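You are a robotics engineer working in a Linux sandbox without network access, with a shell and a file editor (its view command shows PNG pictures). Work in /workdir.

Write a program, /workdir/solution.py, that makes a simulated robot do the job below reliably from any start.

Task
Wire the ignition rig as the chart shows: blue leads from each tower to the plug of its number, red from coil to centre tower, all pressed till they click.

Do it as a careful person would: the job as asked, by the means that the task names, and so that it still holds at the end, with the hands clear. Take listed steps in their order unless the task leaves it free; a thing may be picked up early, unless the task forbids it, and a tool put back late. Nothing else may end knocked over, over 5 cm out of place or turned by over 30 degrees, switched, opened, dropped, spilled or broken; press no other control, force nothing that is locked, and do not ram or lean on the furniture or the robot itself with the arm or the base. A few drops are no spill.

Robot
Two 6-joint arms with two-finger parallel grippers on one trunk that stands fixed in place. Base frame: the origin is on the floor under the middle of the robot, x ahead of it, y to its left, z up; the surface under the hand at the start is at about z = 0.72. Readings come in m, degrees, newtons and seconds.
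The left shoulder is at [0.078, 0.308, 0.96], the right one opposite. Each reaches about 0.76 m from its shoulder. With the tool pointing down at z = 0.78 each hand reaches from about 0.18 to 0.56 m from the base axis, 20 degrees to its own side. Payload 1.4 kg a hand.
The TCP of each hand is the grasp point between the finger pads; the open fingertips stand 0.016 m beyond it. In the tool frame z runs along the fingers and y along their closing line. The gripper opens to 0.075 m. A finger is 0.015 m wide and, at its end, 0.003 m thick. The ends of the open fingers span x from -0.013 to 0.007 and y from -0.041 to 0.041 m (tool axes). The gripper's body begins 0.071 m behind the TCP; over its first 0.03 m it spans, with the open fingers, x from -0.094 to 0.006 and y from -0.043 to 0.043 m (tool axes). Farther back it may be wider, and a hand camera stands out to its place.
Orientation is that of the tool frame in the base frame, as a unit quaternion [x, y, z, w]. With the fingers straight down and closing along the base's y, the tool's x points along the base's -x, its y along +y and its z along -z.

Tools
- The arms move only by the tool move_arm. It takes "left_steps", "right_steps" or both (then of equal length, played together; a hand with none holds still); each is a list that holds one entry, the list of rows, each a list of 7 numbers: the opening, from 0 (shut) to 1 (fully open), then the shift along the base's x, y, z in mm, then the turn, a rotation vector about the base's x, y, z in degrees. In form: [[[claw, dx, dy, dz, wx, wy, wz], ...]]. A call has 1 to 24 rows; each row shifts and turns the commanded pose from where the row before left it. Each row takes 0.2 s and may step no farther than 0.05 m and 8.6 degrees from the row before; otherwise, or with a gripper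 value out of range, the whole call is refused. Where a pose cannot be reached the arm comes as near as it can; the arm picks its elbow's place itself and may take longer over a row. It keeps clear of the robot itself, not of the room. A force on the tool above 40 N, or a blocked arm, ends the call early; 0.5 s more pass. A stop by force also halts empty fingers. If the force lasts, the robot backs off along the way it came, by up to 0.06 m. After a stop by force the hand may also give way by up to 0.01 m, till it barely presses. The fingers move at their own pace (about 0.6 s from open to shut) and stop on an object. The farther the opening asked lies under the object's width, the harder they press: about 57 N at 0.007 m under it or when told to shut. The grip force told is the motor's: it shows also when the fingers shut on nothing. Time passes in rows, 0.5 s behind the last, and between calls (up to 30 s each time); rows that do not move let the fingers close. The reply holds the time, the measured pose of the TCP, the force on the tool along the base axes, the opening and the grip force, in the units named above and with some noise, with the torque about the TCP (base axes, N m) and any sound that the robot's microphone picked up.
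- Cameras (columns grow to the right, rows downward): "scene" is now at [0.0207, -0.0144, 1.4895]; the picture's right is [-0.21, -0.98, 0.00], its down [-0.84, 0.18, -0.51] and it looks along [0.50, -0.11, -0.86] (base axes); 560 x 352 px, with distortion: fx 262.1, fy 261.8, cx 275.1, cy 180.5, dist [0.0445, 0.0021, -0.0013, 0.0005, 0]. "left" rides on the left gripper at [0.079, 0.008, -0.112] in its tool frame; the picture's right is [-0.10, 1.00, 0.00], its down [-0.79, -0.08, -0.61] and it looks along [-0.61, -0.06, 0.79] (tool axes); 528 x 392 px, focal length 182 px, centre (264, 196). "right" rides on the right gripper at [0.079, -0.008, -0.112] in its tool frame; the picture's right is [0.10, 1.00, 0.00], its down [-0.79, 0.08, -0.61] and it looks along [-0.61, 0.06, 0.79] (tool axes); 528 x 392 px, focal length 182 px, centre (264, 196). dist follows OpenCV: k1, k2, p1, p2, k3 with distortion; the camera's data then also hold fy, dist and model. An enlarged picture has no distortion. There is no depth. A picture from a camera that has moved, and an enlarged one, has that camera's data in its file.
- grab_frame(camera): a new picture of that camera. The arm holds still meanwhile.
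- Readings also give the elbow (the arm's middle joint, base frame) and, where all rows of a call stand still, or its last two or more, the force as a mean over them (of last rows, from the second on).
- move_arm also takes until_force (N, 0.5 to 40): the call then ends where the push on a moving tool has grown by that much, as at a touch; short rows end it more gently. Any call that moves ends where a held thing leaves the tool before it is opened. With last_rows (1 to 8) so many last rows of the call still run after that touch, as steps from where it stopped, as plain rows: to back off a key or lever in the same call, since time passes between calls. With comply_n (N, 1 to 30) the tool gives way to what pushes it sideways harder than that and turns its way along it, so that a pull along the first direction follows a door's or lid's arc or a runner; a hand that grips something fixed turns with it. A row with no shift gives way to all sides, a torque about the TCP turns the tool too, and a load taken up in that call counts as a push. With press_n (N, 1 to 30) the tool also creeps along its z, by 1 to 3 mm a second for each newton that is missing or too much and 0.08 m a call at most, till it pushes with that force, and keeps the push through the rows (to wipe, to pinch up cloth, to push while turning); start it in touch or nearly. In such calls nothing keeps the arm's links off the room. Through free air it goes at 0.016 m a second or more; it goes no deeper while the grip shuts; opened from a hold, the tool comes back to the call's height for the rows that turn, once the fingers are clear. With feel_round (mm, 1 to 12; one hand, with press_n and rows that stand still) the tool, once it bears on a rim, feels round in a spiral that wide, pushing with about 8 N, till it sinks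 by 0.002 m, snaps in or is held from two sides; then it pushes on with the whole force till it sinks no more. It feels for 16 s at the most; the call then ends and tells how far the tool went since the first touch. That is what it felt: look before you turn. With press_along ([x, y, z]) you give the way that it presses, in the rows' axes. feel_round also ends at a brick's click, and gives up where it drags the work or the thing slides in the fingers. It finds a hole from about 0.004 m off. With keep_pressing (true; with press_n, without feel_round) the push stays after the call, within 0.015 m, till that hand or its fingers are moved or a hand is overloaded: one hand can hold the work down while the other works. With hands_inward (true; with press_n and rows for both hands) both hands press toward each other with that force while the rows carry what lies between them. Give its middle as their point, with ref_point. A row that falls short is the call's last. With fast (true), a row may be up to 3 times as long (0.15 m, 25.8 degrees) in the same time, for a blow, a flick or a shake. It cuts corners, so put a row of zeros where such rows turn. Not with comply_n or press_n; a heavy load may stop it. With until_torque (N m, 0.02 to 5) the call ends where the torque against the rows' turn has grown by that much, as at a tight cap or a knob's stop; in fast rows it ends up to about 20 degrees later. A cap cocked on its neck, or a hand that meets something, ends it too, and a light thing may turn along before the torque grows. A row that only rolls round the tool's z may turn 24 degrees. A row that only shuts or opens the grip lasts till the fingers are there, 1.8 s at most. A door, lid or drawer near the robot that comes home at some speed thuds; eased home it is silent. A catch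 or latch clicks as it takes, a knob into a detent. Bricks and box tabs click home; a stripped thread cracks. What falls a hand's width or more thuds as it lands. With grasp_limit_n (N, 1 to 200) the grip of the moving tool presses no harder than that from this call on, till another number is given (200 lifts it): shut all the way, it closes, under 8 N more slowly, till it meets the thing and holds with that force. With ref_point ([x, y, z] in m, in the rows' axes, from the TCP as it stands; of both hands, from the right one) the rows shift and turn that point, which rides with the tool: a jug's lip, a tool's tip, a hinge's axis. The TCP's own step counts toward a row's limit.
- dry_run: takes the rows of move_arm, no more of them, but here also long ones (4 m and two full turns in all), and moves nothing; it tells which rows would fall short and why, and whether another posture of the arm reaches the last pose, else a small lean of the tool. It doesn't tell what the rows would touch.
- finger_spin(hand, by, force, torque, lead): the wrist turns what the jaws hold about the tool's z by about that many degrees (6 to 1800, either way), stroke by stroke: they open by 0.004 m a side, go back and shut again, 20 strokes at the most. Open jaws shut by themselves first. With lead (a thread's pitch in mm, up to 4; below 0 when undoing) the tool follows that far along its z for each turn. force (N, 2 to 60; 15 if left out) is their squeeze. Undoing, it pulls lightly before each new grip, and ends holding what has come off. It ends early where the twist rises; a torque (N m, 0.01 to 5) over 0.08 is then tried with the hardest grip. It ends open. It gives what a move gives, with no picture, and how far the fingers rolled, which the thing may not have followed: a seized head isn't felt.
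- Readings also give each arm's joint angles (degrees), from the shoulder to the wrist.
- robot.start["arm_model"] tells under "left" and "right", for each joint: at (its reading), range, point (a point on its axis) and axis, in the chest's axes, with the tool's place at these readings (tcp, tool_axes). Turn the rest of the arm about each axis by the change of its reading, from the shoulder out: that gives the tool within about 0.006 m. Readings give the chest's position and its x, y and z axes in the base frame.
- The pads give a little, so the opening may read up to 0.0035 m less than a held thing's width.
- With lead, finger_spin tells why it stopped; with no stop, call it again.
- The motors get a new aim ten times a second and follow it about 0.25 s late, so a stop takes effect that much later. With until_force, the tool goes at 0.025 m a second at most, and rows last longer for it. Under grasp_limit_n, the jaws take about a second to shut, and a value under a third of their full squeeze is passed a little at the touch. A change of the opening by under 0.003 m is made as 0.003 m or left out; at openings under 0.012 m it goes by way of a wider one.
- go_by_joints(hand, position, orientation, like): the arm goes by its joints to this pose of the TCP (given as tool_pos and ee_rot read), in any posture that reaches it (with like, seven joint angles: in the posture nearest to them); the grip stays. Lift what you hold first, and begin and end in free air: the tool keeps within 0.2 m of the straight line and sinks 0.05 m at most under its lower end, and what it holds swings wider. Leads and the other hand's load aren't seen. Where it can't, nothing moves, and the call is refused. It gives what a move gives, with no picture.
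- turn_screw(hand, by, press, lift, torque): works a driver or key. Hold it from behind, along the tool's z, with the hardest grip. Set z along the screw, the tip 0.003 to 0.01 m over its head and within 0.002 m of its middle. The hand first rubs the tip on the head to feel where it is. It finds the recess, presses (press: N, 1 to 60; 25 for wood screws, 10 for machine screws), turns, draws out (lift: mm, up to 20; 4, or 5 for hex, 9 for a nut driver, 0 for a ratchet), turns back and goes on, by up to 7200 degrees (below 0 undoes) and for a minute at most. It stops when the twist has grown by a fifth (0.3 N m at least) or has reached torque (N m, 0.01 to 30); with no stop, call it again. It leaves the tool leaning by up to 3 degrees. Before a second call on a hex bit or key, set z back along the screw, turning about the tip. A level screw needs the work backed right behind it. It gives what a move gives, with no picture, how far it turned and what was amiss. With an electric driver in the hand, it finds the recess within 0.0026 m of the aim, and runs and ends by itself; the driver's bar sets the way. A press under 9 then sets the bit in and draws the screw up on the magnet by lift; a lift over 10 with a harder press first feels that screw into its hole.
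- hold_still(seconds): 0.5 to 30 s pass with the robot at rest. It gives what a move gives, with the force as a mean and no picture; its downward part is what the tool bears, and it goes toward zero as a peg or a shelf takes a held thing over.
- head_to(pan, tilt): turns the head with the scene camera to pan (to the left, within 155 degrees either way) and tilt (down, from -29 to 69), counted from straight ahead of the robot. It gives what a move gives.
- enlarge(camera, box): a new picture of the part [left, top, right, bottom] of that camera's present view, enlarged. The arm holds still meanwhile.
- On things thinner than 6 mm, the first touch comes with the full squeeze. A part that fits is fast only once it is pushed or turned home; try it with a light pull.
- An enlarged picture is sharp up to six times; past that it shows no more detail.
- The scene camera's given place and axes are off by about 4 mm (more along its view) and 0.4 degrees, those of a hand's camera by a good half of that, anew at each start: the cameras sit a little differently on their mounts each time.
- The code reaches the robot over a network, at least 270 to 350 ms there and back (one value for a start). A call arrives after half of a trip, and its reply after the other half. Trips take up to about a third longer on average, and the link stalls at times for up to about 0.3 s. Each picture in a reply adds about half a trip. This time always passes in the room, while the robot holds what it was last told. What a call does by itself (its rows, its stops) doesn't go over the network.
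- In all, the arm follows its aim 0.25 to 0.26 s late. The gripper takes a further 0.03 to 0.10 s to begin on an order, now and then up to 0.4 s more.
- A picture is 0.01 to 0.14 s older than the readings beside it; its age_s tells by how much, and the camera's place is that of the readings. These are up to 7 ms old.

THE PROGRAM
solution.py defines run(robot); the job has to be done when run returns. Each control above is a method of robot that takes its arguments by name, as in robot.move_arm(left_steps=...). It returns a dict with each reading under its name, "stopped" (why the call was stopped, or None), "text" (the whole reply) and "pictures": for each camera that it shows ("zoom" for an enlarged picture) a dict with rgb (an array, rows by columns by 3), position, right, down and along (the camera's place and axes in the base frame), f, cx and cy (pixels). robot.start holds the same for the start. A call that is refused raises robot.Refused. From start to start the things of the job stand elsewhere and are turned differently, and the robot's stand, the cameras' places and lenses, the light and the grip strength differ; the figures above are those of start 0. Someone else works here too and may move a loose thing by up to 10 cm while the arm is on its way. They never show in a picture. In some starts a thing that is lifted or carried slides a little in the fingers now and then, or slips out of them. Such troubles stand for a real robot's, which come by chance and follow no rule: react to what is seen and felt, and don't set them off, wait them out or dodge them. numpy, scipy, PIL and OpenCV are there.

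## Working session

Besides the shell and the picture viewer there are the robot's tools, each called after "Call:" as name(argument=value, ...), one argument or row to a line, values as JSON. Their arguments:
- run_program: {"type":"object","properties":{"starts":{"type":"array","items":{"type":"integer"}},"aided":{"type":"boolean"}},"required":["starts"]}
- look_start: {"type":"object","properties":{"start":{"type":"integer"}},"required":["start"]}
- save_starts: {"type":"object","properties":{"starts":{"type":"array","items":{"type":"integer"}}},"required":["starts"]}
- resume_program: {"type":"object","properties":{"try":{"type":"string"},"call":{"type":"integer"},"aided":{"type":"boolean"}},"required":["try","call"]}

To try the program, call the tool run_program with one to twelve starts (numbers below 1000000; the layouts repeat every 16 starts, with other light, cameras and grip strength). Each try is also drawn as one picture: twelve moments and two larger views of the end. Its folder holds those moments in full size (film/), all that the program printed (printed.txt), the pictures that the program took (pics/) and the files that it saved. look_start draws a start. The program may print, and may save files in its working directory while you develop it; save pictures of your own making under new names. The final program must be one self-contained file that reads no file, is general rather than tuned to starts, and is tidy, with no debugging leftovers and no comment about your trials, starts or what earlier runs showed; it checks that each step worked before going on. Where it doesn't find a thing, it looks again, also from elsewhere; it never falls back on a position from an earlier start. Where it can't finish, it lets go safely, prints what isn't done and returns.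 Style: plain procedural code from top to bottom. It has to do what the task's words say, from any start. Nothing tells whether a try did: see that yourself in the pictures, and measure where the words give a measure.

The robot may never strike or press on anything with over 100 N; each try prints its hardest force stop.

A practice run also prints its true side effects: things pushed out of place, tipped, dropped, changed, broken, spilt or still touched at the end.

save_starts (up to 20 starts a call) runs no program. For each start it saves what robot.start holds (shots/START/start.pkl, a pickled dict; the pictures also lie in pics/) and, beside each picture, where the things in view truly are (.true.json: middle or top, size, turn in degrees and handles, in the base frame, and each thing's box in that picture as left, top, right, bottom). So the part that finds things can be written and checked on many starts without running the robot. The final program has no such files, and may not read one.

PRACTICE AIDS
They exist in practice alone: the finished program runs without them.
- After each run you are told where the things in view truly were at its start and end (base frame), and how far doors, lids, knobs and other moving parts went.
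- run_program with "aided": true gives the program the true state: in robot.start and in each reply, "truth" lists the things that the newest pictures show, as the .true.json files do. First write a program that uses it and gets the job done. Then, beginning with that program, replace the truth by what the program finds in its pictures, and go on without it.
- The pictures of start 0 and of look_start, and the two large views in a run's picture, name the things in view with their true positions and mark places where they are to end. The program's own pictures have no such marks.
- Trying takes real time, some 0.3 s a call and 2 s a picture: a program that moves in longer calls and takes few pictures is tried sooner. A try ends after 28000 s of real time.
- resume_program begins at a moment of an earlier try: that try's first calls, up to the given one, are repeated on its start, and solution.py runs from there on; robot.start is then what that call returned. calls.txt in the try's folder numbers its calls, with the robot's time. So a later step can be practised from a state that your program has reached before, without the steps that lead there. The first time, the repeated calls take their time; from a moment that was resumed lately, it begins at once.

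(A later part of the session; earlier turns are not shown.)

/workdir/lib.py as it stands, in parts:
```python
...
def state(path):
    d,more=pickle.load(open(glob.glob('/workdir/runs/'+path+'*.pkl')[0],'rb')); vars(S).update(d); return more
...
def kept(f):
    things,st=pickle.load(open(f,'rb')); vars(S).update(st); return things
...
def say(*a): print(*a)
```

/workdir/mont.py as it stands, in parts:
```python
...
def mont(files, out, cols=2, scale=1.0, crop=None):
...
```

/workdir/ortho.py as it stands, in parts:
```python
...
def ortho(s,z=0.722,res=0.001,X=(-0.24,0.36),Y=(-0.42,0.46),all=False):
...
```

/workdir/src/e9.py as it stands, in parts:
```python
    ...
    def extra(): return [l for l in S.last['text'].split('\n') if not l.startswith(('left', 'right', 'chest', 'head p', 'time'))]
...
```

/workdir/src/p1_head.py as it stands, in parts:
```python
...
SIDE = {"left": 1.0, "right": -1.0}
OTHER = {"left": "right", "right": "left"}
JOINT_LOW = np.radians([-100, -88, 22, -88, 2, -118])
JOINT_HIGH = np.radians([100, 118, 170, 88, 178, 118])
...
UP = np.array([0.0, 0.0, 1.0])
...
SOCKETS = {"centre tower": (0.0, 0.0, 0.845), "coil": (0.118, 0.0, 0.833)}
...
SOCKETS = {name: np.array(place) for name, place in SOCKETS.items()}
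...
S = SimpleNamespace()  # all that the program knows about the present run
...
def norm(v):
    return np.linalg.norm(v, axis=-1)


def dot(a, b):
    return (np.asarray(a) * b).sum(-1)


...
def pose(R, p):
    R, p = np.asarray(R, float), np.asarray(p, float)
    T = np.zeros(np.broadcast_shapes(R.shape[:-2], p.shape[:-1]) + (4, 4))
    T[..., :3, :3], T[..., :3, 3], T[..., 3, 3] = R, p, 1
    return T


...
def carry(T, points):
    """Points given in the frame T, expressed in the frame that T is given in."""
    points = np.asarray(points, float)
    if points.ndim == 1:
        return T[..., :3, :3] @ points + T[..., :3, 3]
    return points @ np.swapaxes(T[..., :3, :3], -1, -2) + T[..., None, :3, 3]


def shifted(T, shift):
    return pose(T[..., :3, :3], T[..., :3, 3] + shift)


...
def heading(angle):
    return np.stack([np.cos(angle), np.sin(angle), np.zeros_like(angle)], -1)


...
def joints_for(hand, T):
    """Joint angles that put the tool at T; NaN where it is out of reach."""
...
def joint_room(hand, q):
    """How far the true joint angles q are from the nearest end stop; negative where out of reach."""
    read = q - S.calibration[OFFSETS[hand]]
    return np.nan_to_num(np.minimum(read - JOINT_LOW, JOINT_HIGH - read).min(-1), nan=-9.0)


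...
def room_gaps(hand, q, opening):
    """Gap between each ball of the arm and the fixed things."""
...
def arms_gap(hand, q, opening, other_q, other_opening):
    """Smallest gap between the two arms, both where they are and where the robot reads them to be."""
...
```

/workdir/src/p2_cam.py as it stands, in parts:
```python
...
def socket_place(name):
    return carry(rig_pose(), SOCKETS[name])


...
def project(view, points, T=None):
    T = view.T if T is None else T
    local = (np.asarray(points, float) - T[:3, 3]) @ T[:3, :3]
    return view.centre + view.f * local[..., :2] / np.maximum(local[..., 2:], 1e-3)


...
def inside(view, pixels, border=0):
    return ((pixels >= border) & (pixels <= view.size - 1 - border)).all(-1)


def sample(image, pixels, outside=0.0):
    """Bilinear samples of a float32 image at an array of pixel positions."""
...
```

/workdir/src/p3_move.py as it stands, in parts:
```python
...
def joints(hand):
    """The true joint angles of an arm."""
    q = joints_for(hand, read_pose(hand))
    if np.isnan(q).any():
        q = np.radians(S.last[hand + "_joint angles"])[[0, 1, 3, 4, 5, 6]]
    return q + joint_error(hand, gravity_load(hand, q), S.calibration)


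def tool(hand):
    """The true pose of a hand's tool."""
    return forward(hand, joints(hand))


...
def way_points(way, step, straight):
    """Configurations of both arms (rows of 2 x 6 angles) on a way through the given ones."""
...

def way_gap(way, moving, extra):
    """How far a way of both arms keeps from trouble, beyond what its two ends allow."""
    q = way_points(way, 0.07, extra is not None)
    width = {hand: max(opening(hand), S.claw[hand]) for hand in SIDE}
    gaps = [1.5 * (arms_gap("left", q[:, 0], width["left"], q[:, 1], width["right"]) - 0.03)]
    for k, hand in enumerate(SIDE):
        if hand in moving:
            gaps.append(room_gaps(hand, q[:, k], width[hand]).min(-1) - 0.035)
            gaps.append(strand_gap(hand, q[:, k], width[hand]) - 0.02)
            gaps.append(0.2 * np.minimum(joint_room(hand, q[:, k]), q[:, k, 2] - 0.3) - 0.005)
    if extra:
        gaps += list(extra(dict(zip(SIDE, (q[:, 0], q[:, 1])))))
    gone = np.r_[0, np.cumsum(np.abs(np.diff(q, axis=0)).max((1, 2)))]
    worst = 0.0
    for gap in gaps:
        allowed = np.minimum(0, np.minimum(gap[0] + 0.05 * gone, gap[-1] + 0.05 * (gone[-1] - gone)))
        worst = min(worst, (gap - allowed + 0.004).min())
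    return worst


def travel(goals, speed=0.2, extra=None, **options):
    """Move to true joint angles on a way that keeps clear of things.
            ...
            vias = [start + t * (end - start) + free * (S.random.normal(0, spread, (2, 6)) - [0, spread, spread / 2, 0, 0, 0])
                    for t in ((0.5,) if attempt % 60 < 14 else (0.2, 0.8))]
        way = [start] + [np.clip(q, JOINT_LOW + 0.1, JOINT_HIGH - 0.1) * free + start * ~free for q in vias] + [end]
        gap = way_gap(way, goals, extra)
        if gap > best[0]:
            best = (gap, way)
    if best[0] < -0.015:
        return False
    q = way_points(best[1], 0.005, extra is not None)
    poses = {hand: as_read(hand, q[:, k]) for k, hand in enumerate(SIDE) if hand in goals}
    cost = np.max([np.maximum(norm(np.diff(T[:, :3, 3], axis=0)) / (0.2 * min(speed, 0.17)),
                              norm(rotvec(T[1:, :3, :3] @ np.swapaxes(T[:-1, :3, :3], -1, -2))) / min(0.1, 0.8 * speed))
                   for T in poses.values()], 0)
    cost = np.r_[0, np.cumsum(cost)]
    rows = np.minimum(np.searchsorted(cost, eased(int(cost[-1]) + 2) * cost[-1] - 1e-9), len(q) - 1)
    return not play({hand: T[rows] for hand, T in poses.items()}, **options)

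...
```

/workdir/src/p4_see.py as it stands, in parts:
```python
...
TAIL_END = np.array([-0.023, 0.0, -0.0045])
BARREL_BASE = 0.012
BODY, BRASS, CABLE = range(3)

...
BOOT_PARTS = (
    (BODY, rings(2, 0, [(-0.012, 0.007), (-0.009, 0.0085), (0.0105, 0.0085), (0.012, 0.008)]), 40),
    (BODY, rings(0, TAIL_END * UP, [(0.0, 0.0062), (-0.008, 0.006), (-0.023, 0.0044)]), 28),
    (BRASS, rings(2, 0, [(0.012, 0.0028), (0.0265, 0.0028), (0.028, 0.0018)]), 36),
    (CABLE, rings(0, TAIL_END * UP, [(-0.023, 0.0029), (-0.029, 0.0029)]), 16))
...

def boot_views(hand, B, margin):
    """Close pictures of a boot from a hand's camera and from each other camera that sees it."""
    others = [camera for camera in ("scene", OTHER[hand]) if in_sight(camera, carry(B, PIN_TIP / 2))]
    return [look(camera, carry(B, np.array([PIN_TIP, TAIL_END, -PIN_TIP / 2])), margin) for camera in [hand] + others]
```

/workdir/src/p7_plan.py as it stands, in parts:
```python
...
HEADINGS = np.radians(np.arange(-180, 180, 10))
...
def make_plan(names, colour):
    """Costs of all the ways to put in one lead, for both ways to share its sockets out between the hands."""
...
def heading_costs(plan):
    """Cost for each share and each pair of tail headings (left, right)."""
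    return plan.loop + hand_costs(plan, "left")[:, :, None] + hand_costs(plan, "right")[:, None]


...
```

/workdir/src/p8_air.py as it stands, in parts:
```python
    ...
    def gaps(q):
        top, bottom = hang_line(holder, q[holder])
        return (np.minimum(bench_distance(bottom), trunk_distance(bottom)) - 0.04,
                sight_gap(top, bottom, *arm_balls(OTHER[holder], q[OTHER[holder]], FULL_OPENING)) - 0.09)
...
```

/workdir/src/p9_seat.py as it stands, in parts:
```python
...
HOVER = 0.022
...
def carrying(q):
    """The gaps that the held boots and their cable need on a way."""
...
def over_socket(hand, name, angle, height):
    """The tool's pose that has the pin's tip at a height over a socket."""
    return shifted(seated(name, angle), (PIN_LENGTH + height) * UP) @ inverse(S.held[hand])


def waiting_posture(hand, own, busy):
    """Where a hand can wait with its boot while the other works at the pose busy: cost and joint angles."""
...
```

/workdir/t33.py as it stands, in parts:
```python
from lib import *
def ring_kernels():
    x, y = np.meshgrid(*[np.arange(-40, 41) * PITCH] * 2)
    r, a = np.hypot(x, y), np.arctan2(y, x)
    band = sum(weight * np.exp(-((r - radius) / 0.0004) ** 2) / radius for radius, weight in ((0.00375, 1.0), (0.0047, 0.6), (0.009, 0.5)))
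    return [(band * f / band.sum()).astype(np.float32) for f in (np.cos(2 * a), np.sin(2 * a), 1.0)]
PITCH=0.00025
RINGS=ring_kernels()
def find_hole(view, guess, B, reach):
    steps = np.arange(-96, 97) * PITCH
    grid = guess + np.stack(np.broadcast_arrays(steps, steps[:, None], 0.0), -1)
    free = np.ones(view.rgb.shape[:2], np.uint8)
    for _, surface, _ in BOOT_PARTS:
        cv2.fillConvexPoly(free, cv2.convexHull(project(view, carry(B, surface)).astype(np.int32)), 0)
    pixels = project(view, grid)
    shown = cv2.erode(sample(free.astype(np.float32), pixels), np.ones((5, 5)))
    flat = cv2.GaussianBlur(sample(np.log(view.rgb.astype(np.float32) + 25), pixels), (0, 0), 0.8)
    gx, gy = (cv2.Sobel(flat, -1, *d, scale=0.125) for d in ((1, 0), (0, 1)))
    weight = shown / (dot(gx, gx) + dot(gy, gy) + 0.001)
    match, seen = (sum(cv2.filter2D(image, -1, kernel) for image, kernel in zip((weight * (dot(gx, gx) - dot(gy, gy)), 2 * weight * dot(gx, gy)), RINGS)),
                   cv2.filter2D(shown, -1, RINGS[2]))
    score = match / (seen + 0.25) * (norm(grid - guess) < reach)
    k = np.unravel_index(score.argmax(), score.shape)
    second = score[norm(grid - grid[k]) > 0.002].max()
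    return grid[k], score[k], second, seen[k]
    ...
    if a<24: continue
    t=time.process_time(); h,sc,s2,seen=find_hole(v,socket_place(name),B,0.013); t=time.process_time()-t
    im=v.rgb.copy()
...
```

View /workdir/v/a.png

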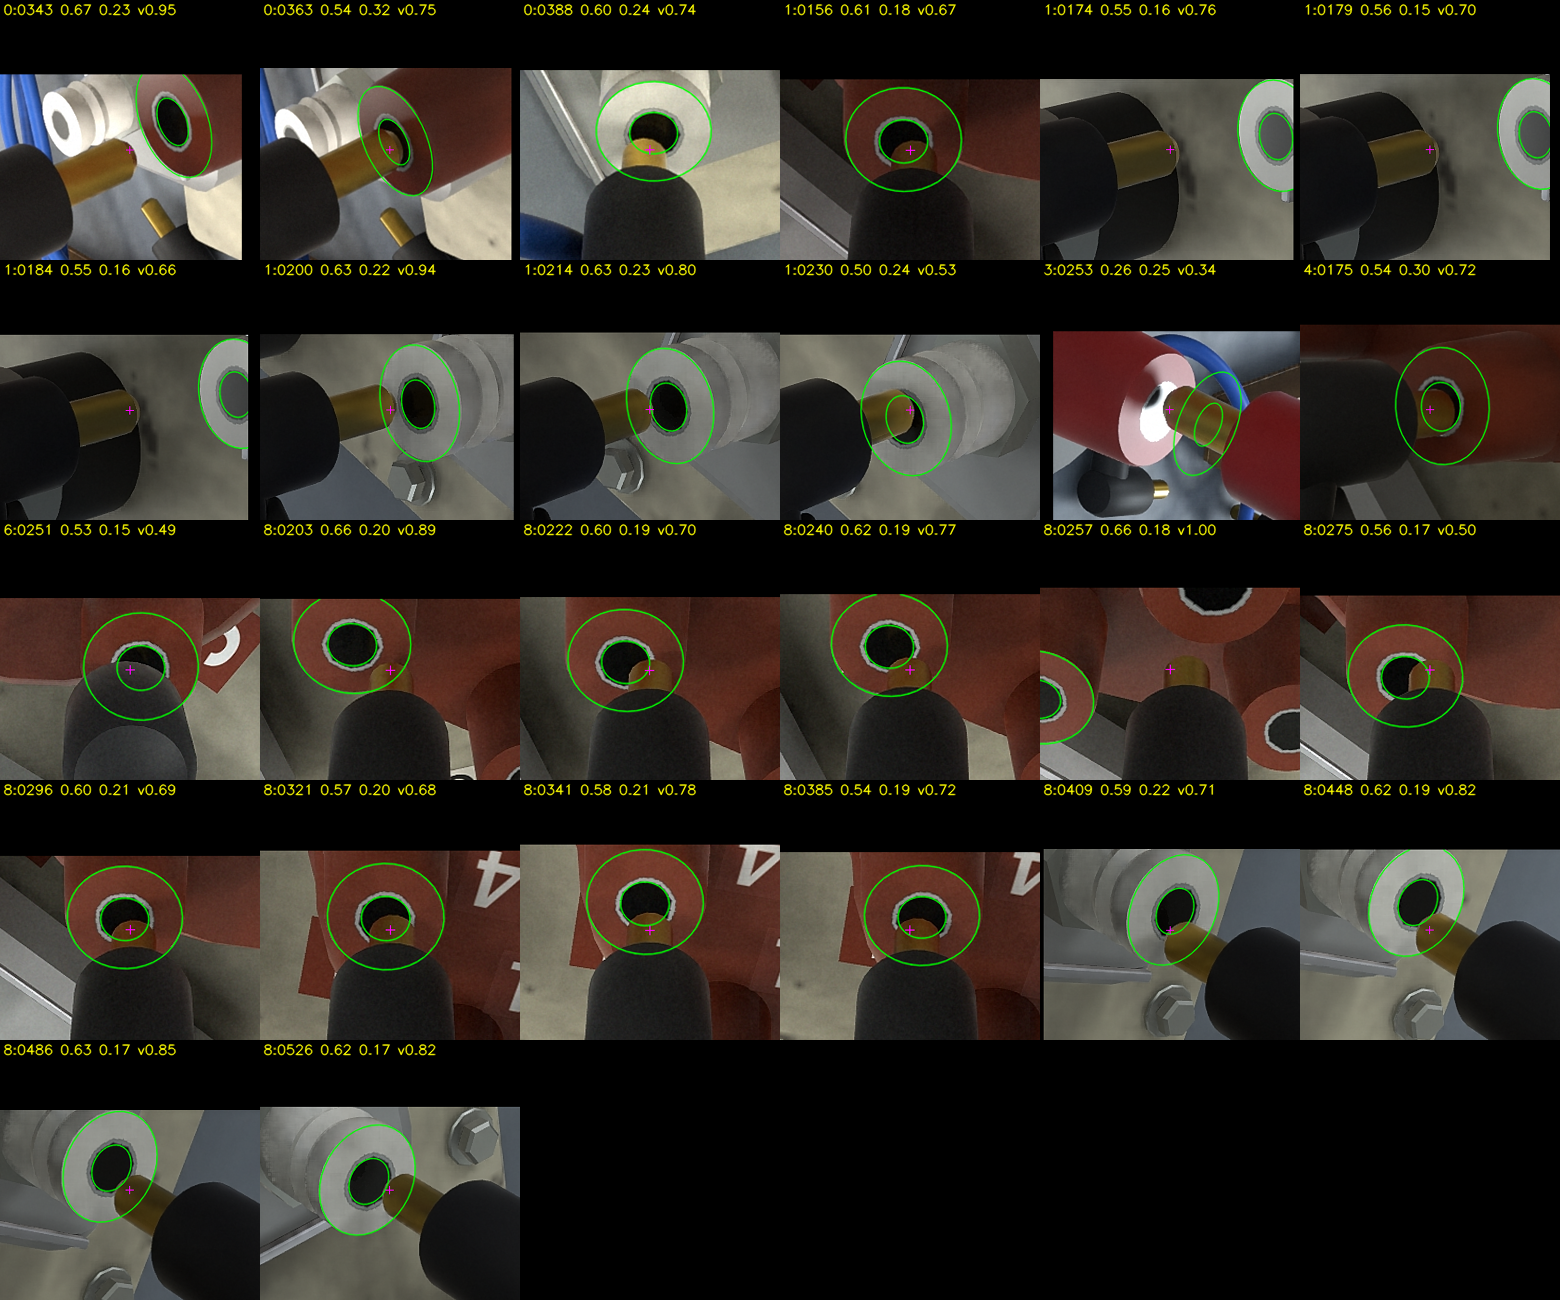

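```bash
cd /workdir && cat > t34.py <<'E'
from t33 import *
a=np.linspace(0,2*np.pi,72,endpoint=False); R=np.arange(0.003,0.0111,0.0002)
prof={}
for f in sorted(glob.glob('runs/020_start[013468]/keep*hover.pkl')):
    v,name=kept(f)
    for n in SOCKETS:
        c=socket_place(n)
        if not inside(v,project(v,c),40): continue
        h,sc,s2,seen=find_hole(v,c,pose(np.eye(3),[9,9,-9.]) if 0 else tool(next(iter(S.held)))@S.held[next(iter(S.held))],0.006)
        if sc<0.5: continue
        P=sample(np.log(v.rgb.astype(np.float32)+25),project(v,h+R[:,None,None]*heading(a)))
        g=np.median(norm(np.diff(P,axis=0)),1)
        prof.setdefault(n.split()[0],[]).append(g)
print(((R[1:]+R[:-1])/2*1000).round(1))
for n,g in prof.items(): print(n,len(g),(np.mean(g,0)*100).round().astype(int))
E
python3 t34.py
cat > t35.py <<'E'
from lib import *
more=state('020_start4/ck_0161'); print(more)
plan=make_plan(more['names'],'blue')
cost=heading_costs(plan); k,*angles=np.unravel_index(cost.argmin(),cost.shape)
share,angles=plan.shares[k],dict(zip(SIDE,HEADINGS[angles]))
hover={h:over_socket(h,share[h],angles[h],HOVER) for h in S.held}
waits={h:waiting_posture(h,hover[h],hover[OTHER[h]]) for h in SIDE}
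hand='right'; goals={'left':waits['left'][1],hand:joints_for(hand,shifted(hover[hand],0.015*UP))}
start=np.array([joints(h) for h in SIDE]); end=np.array([goals[h] for h in SIDE])
print(np.degrees(start).round(),np.degrees(end).round())
q=way_points([start,end],0.15,True)
print('arms',arms_gap('left',q[:,0],.01,q[:,1],.01).round(3))
for k,h in enumerate(SIDE): print(h,room_gaps(h,q[:,k],.01).min(-1).round(3),joint_room(h,q[:,k]).round(2))
print(np.array(carrying(dict(zip(SIDE,(q[:,0],q[:,1]))))).round(3))
def play(*a,**k): return None
for i in range(5):
    t=time.time(); print(travel(goals,0.12,carrying),time.time()-t)
E
python3 t35.py
```

```text
[ 3.1  3.3  3.5  3.7  3.9  4.1  4.3  4.5  4.7  4.9  5.1  5.3  5.5  5.7  5.9  6.1  6.3  6.5  6.7  6.9  7.1  7.3  7.5  7.7  7.9  8.1  8.3  8.5  8.7  8.9  9.1  9.3  9.5  9.7  9.9 10.1 10.3 10.5 10.7
 10.9]
tower 102 [10 20 31 50 67 46 14 24 36 26 15  8  4  2  2  1  1  1  1  1  1  1  1  1  1  2  2  4  7 11 13 10  6  4  3  2  2  2  2  2]
plug 48 [ 8 11 25 46 52 41 20 15 15 11  4  2  1  1  1  0  0  0  0  0  0  1  1  1  1  1  2  3  7 19 23 16  8  5  4  3  2  2  2  2]
centre 15 [ 7 16 26 48 88 63 16 33 48 26 12  6  3  2  2  2  2  2  2  2  2  2  2  2  2  2  2  3  5 11 13  9  6  4  3  3  3  3  3  2]
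{'names': ('tower 5', 'plug 5')}
[[ 38.  17. 121. -61. 148.   2.]
 [ 45.  31.  36.  36. 112. 112.]] [[   6.    8.  123.   50.  106.  -84.]
 [  63.   32.  112.  -21.   83. -101.]]
arms [ 0.105  0.093  0.081  0.071  0.051  0.025  0.002 -0.016 -0.022 -0.014  0.003  0.002 -0.008 -0.013 -0.012 -0.023 -0.027 -0.032 -0.026 -0.019 -0.001  0.009  0.019  0.026  0.036  0.049]
left [0.111 0.112 0.113 0.107 0.101 0.099 0.102 0.109 0.116 0.116 0.115 0.115 0.115 0.114 0.109 0.104 0.1   0.099 0.097 0.096 0.096 0.094 0.093 0.09  0.086 0.08 ] [0.5  0.55 0.58 0.6  0.63 0.66 0.66 0.64 0.62 0.61 0.6  0.59 0.58 0.58 0.58 0.58 0.59 0.6  0.61 0.63 0.65 0.67 0.7  0.68 0.62 0.56]
right [0.1   0.102 0.104 0.105 0.106 0.107 0.108 0.108 0.108 0.109 0.109 0.109 0.109 0.109 0.109 0.109 0.109 0.108 0.105 0.102 0.1   0.097 0.092 0.079 0.067 0.058] [0.13 0.28 0.43 0.5  0.57 0.64 0.7  0.75 0.81 0.86 0.85 0.84 0.82 0.8  0.79 0.77 0.75 0.73 0.72 0.7  0.69 0.68 0.67 0.56 0.41 0.26]
[[ 0.423  0.409  0.396  0.383  0.371  0.359  0.349  0.339  0.331  0.324  0.318  0.314  0.304  0.283  0.263  0.243  0.223  0.205  0.186  0.088  0.072  0.057  0.043  0.03   0.019  0.012]
 [ 0.255  0.251  0.247  0.243  0.238  0.229  0.221  0.212  0.205  0.198  0.192  0.187  0.101  0.091  0.082  0.075  0.07   0.067  0.066  0.066  0.068  0.061  0.053  0.045  0.039  0.038]
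 [-0.008 -0.004 -0.001  0.003  0.006  0.01   0.013  0.017  0.021  0.025  0.03   0.035  0.04   0.046  0.052  0.058  0.064  0.069  0.074  0.078  0.081  0.082  0.081  0.078  0.073  0.066]]Traceback (most recent call last):
  File "/workdir/t35.py", line 17, in <module>
    t=time.time(); print(travel(goals,0.12,carrying),time.time()-t)
                         ~~~~~~^^^^^^^^^^^^^^^^^^^^^
  File "/workdir/src/p3_move.py", line 191, in travel
    return not play({hand: T[rows] for hand, T in poses.items()}, **options)
               ~~~~^^^^^^^^^^^^^^^^^^^^^^^^^^^^^^^^^^^^^^^^^^^^^^^^^^^^^^^^^
  File "/workdir/src/p3_move.py", line 55, in play
    reply = call("move_arm", **{key: [rows[first:first + 24]] for key, rows in steps.items()}, **options)
  File "/workdir/src/p3_move.py", line 8, in call
    reply = getattr(S.robot, name)(**arguments)
                    ^^^^^^^
AttributeError: 'types.SimpleNamespace' object has no attribute 'robot'
```

```bash
cd /workdir && ls runs/005_* runs/006_* -d; ls runs/006_start1 runs/006_start1/pics | head -40; sed -n 1,40p ortho.py; ls v | head -50
```

```text
runs/005_start0
runs/005_start13
runs/005_start4
runs/005_start6
runs/006_start1
runs/006_start10
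runs/006_start11
runs/006_start12
runs/006_start14
runs/006_start15
runs/006_start2
runs/006_start3
runs/006_start5
runs/006_start7
runs/006_start8
runs/006_start9
runs/006_start1:
calls.txt
film
film.png
log.pkl
pics
printed.txt
solution.py

runs/006_start1/pics:
000_left.json
000_left.png
000_right.json
000_right.png
000_scene.json
000_scene.png
002_scene.json
002_scene.png
003_zoom.json
003_zoom.png
004_zoom.json
004_zoom.png
005_zoom.json
005_zoom.png
006_zoom.json
006_zoom.png
007_zoom.json
007_zoom.png
008_zoom.json
008_zoom.png
013_zoom.json
013_zoom.png
017_zoom.json
017_zoom.png
021_zoom.json
021_zoom.png
024_zoom.json
024_zoom.png
028_zoom.json
028_zoom.png
from ba1 import *
g,data=pickle.load(open('ba2.pkl','rb'))
def ortho(s,z=0.722,res=0.001,X=(-0.24,0.36),Y=(-0.42,0.46),all=False):
    d=data[s]; dr=glob.glob(f'runs/00[56]_start{s}')[0]; log=pickle.load(open(dr+'/log.pkl','rb')); fs=sorted(glob.glob(dr+'/pics/*zoom.png'))
    en=[l for l in log if l[1]=='enlarge']; fs=[f for f,l in zip(fs,en) if l[2]['camera']=='scene']
    xs,ys=np.meshgrid(np.arange(X[1],X[0],-res),np.arange(Y[1],Y[0],-res),indexing='ij')
    W=place(np.stack([xs,ys,0*xs+z],-1),d['x']); out=np.zeros(xs.shape+(3,),np.uint8)
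    for f in [sorted(glob.glob(dr+'/pics/*scene.png'))[-1]]+fs:
        c=moved(load(f),d['es']); uv=proj(c,W).astype(np.float32)
        im=cv2.remap(c['rgb'],uv[...,0],uv[...,1],cv2.INTER_LINEAR); m=(uv[...,0]>1)&(uv[...,0]<c['rgb'].shape[1]-2)&(uv[...,1]>1)&(uv[...,1]<c['rgb'].shape[0]-2)
        out[m]=im[m]
    return out[...,::-1].copy()
if __name__=='__main__':
    ims=[]
    for s in range(16):
        o=ortho(s); cv2.putText(o,str(s),(5,30),0,1,(0,255,255),2); ims.append(o)
    mont(ims[:9],'v/a.png',3,0.72); mont(ims[9:],'v/b.png',3,0.72)
a.png
b.png
o1.txt
o2.txt
```

```bash
cd /workdir && cat > t36.py <<'E'
from ortho import *
ims=[]
for s in range(16):
    o=ortho(s,X=(-0.2,0.32),Y=(-0.38,0.42)); cv2.putText(o,str(s),(5,30),0,1,(0,255,255),2); ims.append(o)
mont(ims,'v/a.png',4,0.6)
E
python3 t36.py
```

```text
(no output)
```

View /workdir/v/a.png

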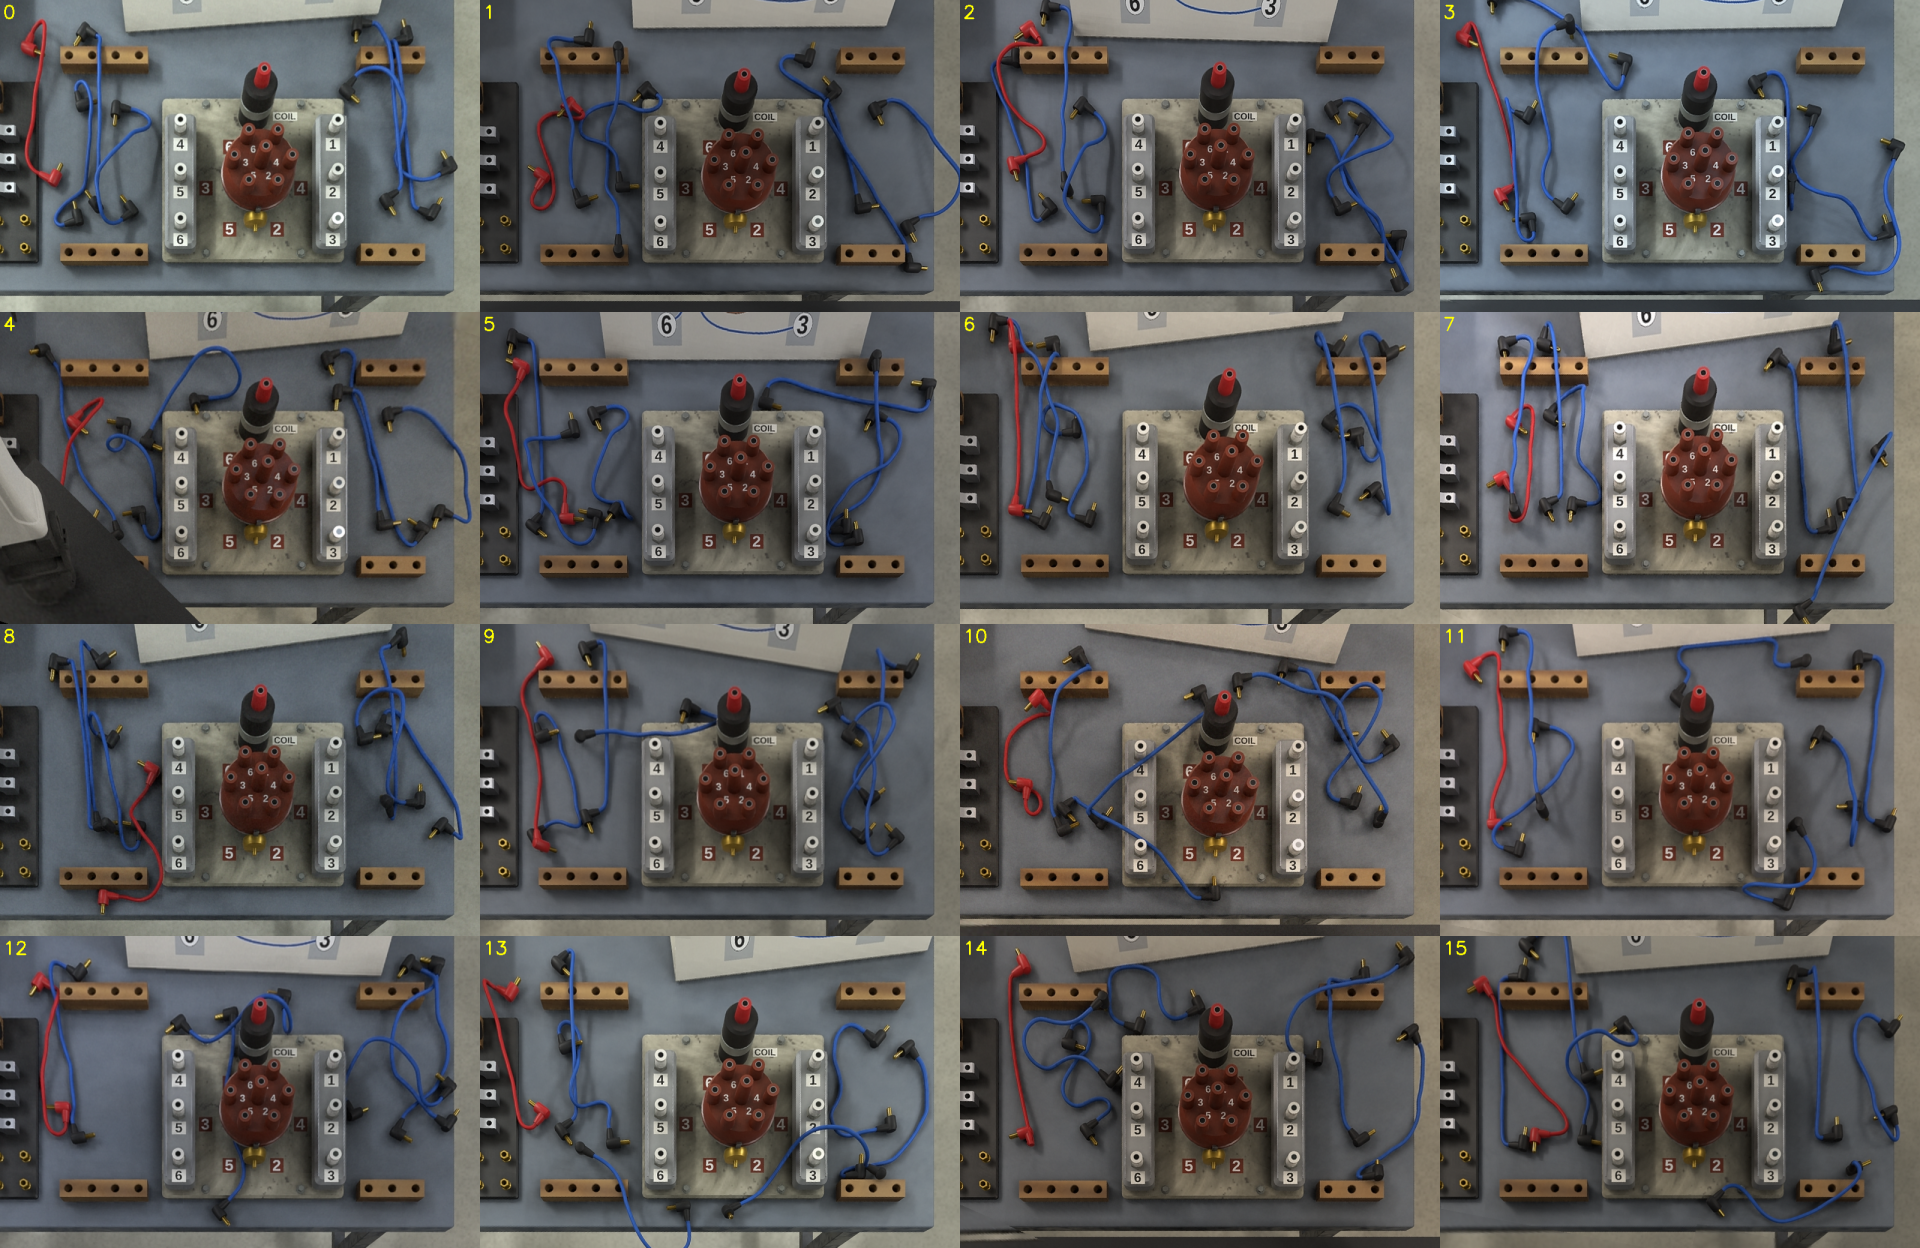

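```bash
cd /workdir && cp -r src src_020 && python3 - <<'E'
import re
def sub(f,a,b,n=1):
    s=open(f).read(); assert s.count(a)>=1,(f,a); open(f,'w').write(s.replace(a,b) if n==0 else s.replace(a,b,n))

# ---- hole finder
sub('src/p4_see.py','''def boot_views(hand, B, margin):''','''def ring_templates():
    """What the edges of a socket's hole, sleeve and top look like from above: by direction, and in all."""
    x, y = np.meshgrid(*[np.arange(-42, 43) * PITCH] * 2)
    r, angle = np.hypot(x, y), np.arctan2(y, x)
    band = sum(weight * np.exp(-((r - radius) / 0.0004) ** 2) / radius for radius, weight in ((0.0039, 1.0), (0.0047, 0.6), (0.00905, 0.8)))
    return [(band * part / band.sum()).astype(np.float32) for part in (np.cos(2 * angle), np.sin(2 * angle), 1.0)]


RINGS = ring_templates()


def find_hole(view, guess, reach, boots=()):
    """Where a socket's hole is in the plane of its top, and how clearly it shows (at most 0.8) past the boots."""
    steps = np.arange(-100, 101) * PITCH
    grid = guess + np.stack(np.broadcast_arrays(steps, steps[:, None], 0.0), -1)
    free = 1 - cv2.erode((view.rgb.min(2) > 248).astype(np.uint8), np.ones((7, 7), np.uint8))
    for B in boots:
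        for _, surface, _ in BOOT_PARTS:
            cv2.fillConvexPoly(free, cv2.convexHull(project(view, carry(B, surface)).astype(np.int32)), 0)
    pixels = project(view, grid)
    shown = cv2.erode(sample(free.astype(np.float32), pixels), np.ones((5, 5)))
    flat = cv2.GaussianBlur(sample(np.log(view.rgb.astype(np.float32) + 25), pixels), (0, 0), 0.8)
    gx, gy = (cv2.Sobel(flat, -1, *order, scale=0.125) for order in ((1, 0), (0, 1)))
    weight = shown / (dot(gx, gx) + dot(gy, gy) + 0.001)
    images = weight * (dot(gx, gx) - dot(gy, gy)), 2 * weight * dot(gx, gy), shown
    cosine, sine, seen = (cv2.filter2D(image, -1, ring) for image, ring in zip(images, RINGS))
    score = (cosine + sine) / (seen + 0.25) * (norm(grid - guess) < reach)
    return grid[np.unravel_index(score.argmax(), score.shape)], score.max()


def boot_views(hand, B, margin):''')
sub('src/p4_see.py','''BARREL_BASE = 0.012
''','''BOOT_TOP = np.array([0.0, 0.0, -0.012])
BARREL_BASE = 0.012
PITCH = 0.00025  # of the grid on which a socket's top is searched
''')

# ---- travel
s=open('src/p3_move.py').read()
a=s.index('    gone = np.r_[0, np.cumsum(np.abs(np.diff(q, axis=0))'); b=s.index('    q = way_points(best[1], 0.005')
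s=s[:a]+'''    gaps, gone = np.array(gaps), np.r_[0, np.cumsum(np.abs(np.diff(q, axis=0)).max((1, 2)))]
    allowed = np.minimum(0, np.minimum(gaps[:, :1] + 0.05 * gone, gaps[:, -1:] + 0.05 * (gone[-1] - gone)))
    lack = np.maximum(allowed - gaps - 0.004, 0)
    return lack.max() + lack.sum(0).mean()


def find_way(start, end, moving, extra):
    """Configurations of both arms that lead from start to end with the least lack of room; None if that is too much."""
    free = np.array([[hand in moving] for hand in SIDE])
    best = trial = (way_lack([start, end], moving, extra), [start, end])
    for attempt in range(600):
        if best[0] <= 0.00002 * max(attempt - 50, 0):
            break
        phase = attempt % 150
        if phase < 35 or len(trial[1]) == 2:
            spread = 0.1 + 0.014 * min(phase, 35)
            vias = [start + (t + S.random.normal(0, spread / 3, (2, 1))) * (end - start) - [0, spread, spread / 2, 0, 0, 0]
                    + S.random.normal(0, spread, (2, 6)) for t in ((0.5,) if attempt < 14 else (0.25, 0.75))]
        else:
            vias = [q + S.random.normal(0, S.random.uniform(0.05, 0.35), (2, 6)) * (S.random.random((2, 6)) < 0.4) for q in trial[1][1:-1]]
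        way = [start] + [np.where(free, np.clip(q, JOINT_LOW + 0.1, JOINT_HIGH - 0.1), start) for q in vias] + [end]
        lack = way_lack(way, moving, extra)
        if lack < trial[0] or phase == 0:
            trial = (lack, way)
        best = min(best, trial, key=lambda found: found[0])
    say('   way', attempt, round(best[0], 3)) if attempt > 60 else 0
    return best[1] if best[0] < 0.02 else None


def travel(goals, speed=0.2, extra=None, **options):
    """Move to true joint angles on a way that keeps clear of things.

    With a load, extra(q) gives its gaps, and the TCPs go in straight pieces.
    """
    start = np.array([joints(hand) for hand in SIDE])
    end = np.array([goals.get(hand, start[k]) for k, hand in enumerate(SIDE)])
    way = None if np.isnan(end).any() else find_way(start, end, goals, extra)
    if way is None:
        return False
'''+s[b:].replace('best[1]','way')
s=s.replace('def way_gap(way, moving, extra):\n    """How far a way of both arms keeps from trouble, beyond what its two ends allow."""','def way_lack(way, moving, extra):\n    """How much room a way of both arms lacks, beyond what its two ends lack."""')
open('src/p3_move.py','w').write(s)
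E
cat > t35.py <<'E'
from lib import *
more=state('020_start4/ck_0161'); print(more)
plan=make_plan(more['names'],'blue')
cost=heading_costs(plan); k,*angles=np.unravel_index(cost.argmin(),cost.shape)
share,angles=plan.shares[k],dict(zip(SIDE,HEADINGS[angles]))
hover={h:over_socket(h,share[h],angles[h],HOVER) for h in S.held}
waits={h:waiting_posture(h,hover[h],hover[OTHER[h]]) for h in SIDE}
hand='right'; goals={'left':waits['left'][1],hand:joints_for(hand,shifted(hover[hand],0.015*UP))}
start=np.array([joints(h) for h in SIDE]); end=np.array([goals[h] for h in SIDE])
for i in range(8):
    t=time.time(); w=find_way(start,end,goals,carrying); print(w is not None,round(time.time()-t,1))
print(np.degrees(w).round())
E
python3 t35.py; sed -i 's/^def ring_kernels/def _rk/; s/^RINGS=ring_kernels()//; s/^def find_hole/def _fh/; s/h,sc,s2,seen=find_hole(v,socket_place(name),B,0.013)/h,sc=find_hole(v,socket_place(name),0.013,[B]); s2=seen=0/' t33.py; python3 t33.py | cut -c1-60
```

```text
{'names': ('tower 5', 'plug 5')}
   way 142 0.001
True 1.2
   way 146 0.001
True 1.3
   way 211 0.0
True 1.9
   way 399 0.0
True 3.6
   way 452 0.008
True 4.2
   way 287 0.0
True 2.4
   way 135 0.0
True 1.1
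   way 433 0.005
True 3.8
[[[  38.   17.  121.  -61.  148.    2.]
  [  45.   31.   36.   36.  112.  112.]]

 [[  65.   -1.  114.  -73.   89.  -39.]
  [  38.   -1.   46.   23.   91.   63.]]

 [[   5.    7.  121.   14.   99.  -55.]
  [  55.   31.   63.   36.   89.  -58.]]

 [[   6.    8.  123.   50.  106.  -84.]
  [  63.   32.  112.  -21.   83. -101.]]]
0:0343 0.66 0.00 v0.00 tower 1 [-0.5 -2.8  0. ] 0.022
0:0363 0.54 0.00 v0.00 tower 1 [-1.7 -3.   0. ] 0.018
0:0388 0.60 0.00 v0.00 plug 1 [-0.2  0.5  0. ] 0.019
1:0156 0.59 0.00 v0.00 tower 4 [-0.2  1.3  0. ] 0.018
1:0174 0.59 0.00 v0.00 plug 4 [ 1.7 -0.5  0. ] 0.018
1:0179 0.59 0.00 v0.00 plug 4 [ 1.7 -0.5  0. ] 0.019
1:0184 0.58 0.00 v0.00 plug 4 [ 1.7 -0.5  0. ] 0.018
1:0200 0.63 0.00 v0.00 plug 4 [0.2 0.3 0. ] 0.020
1:0214 0.61 0.00 v0.00 plug 4 [0. 0. 0.] 0.018
1:0230 0.50 0.00 v0.00 plug 4 [1.5 0.  0. ] 0.020
3:0253 0.30 0.00 v0.00 coil [-0.7 -2.   0. ] 0.019
4:0175 0.52 0.00 v0.00 tower 5 [-1.  2.  0.] 0.019
6:0251 0.52 0.00 v0.00 tower 5 [-0.5  0.   0. ] 0.019
8:0203 0.66 0.00 v0.00 tower 4 [-2.5 -2.5  0. ] 0.019
8:0222 0.60 0.00 v0.00 tower 4 [-1.5 -2.5  0. ] 0.018
8:0240 0.61 0.00 v0.00 tower 4 [-2.  -2.3  0. ] 0.018
8:0257 0.67 0.00 v0.00 tower 4 [-0.7 -1.3  0. ] 0.018
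8:0275 0.56 0.00 v0.00 tower 4 [-1.7 -3.3  0. ] 0.019
8:0296 0.60 0.00 v0.00 tower 4 [-0.5 -1.   0. ] 0.018
8:0321 0.56 0.00 v0.00 tower 4 [-2.2 -4.8  0. ] 0.019
8:0341 0.58 0.00 v0.00 tower 4 [-2.2 -4.3  0. ] 0.018
8:0385 0.54 0.00 v0.00 tower 4 [0.5 2.5 0. ] 0.019
8:0409 0.59 0.00 v0.00 plug 4 [3.7 6.2 0. ] 0.018
8:0448 0.63 0.00 v0.00 plug 4 [3.  6.5 0. ] 0.019
8:0486 0.63 0.00 v0.00 plug 4 [2.2 4.3 0. ] 0.018
8:0526 0.63 0.00 v0.00 plug 4 [-1.7 -3.3  0. ] 0.018
```

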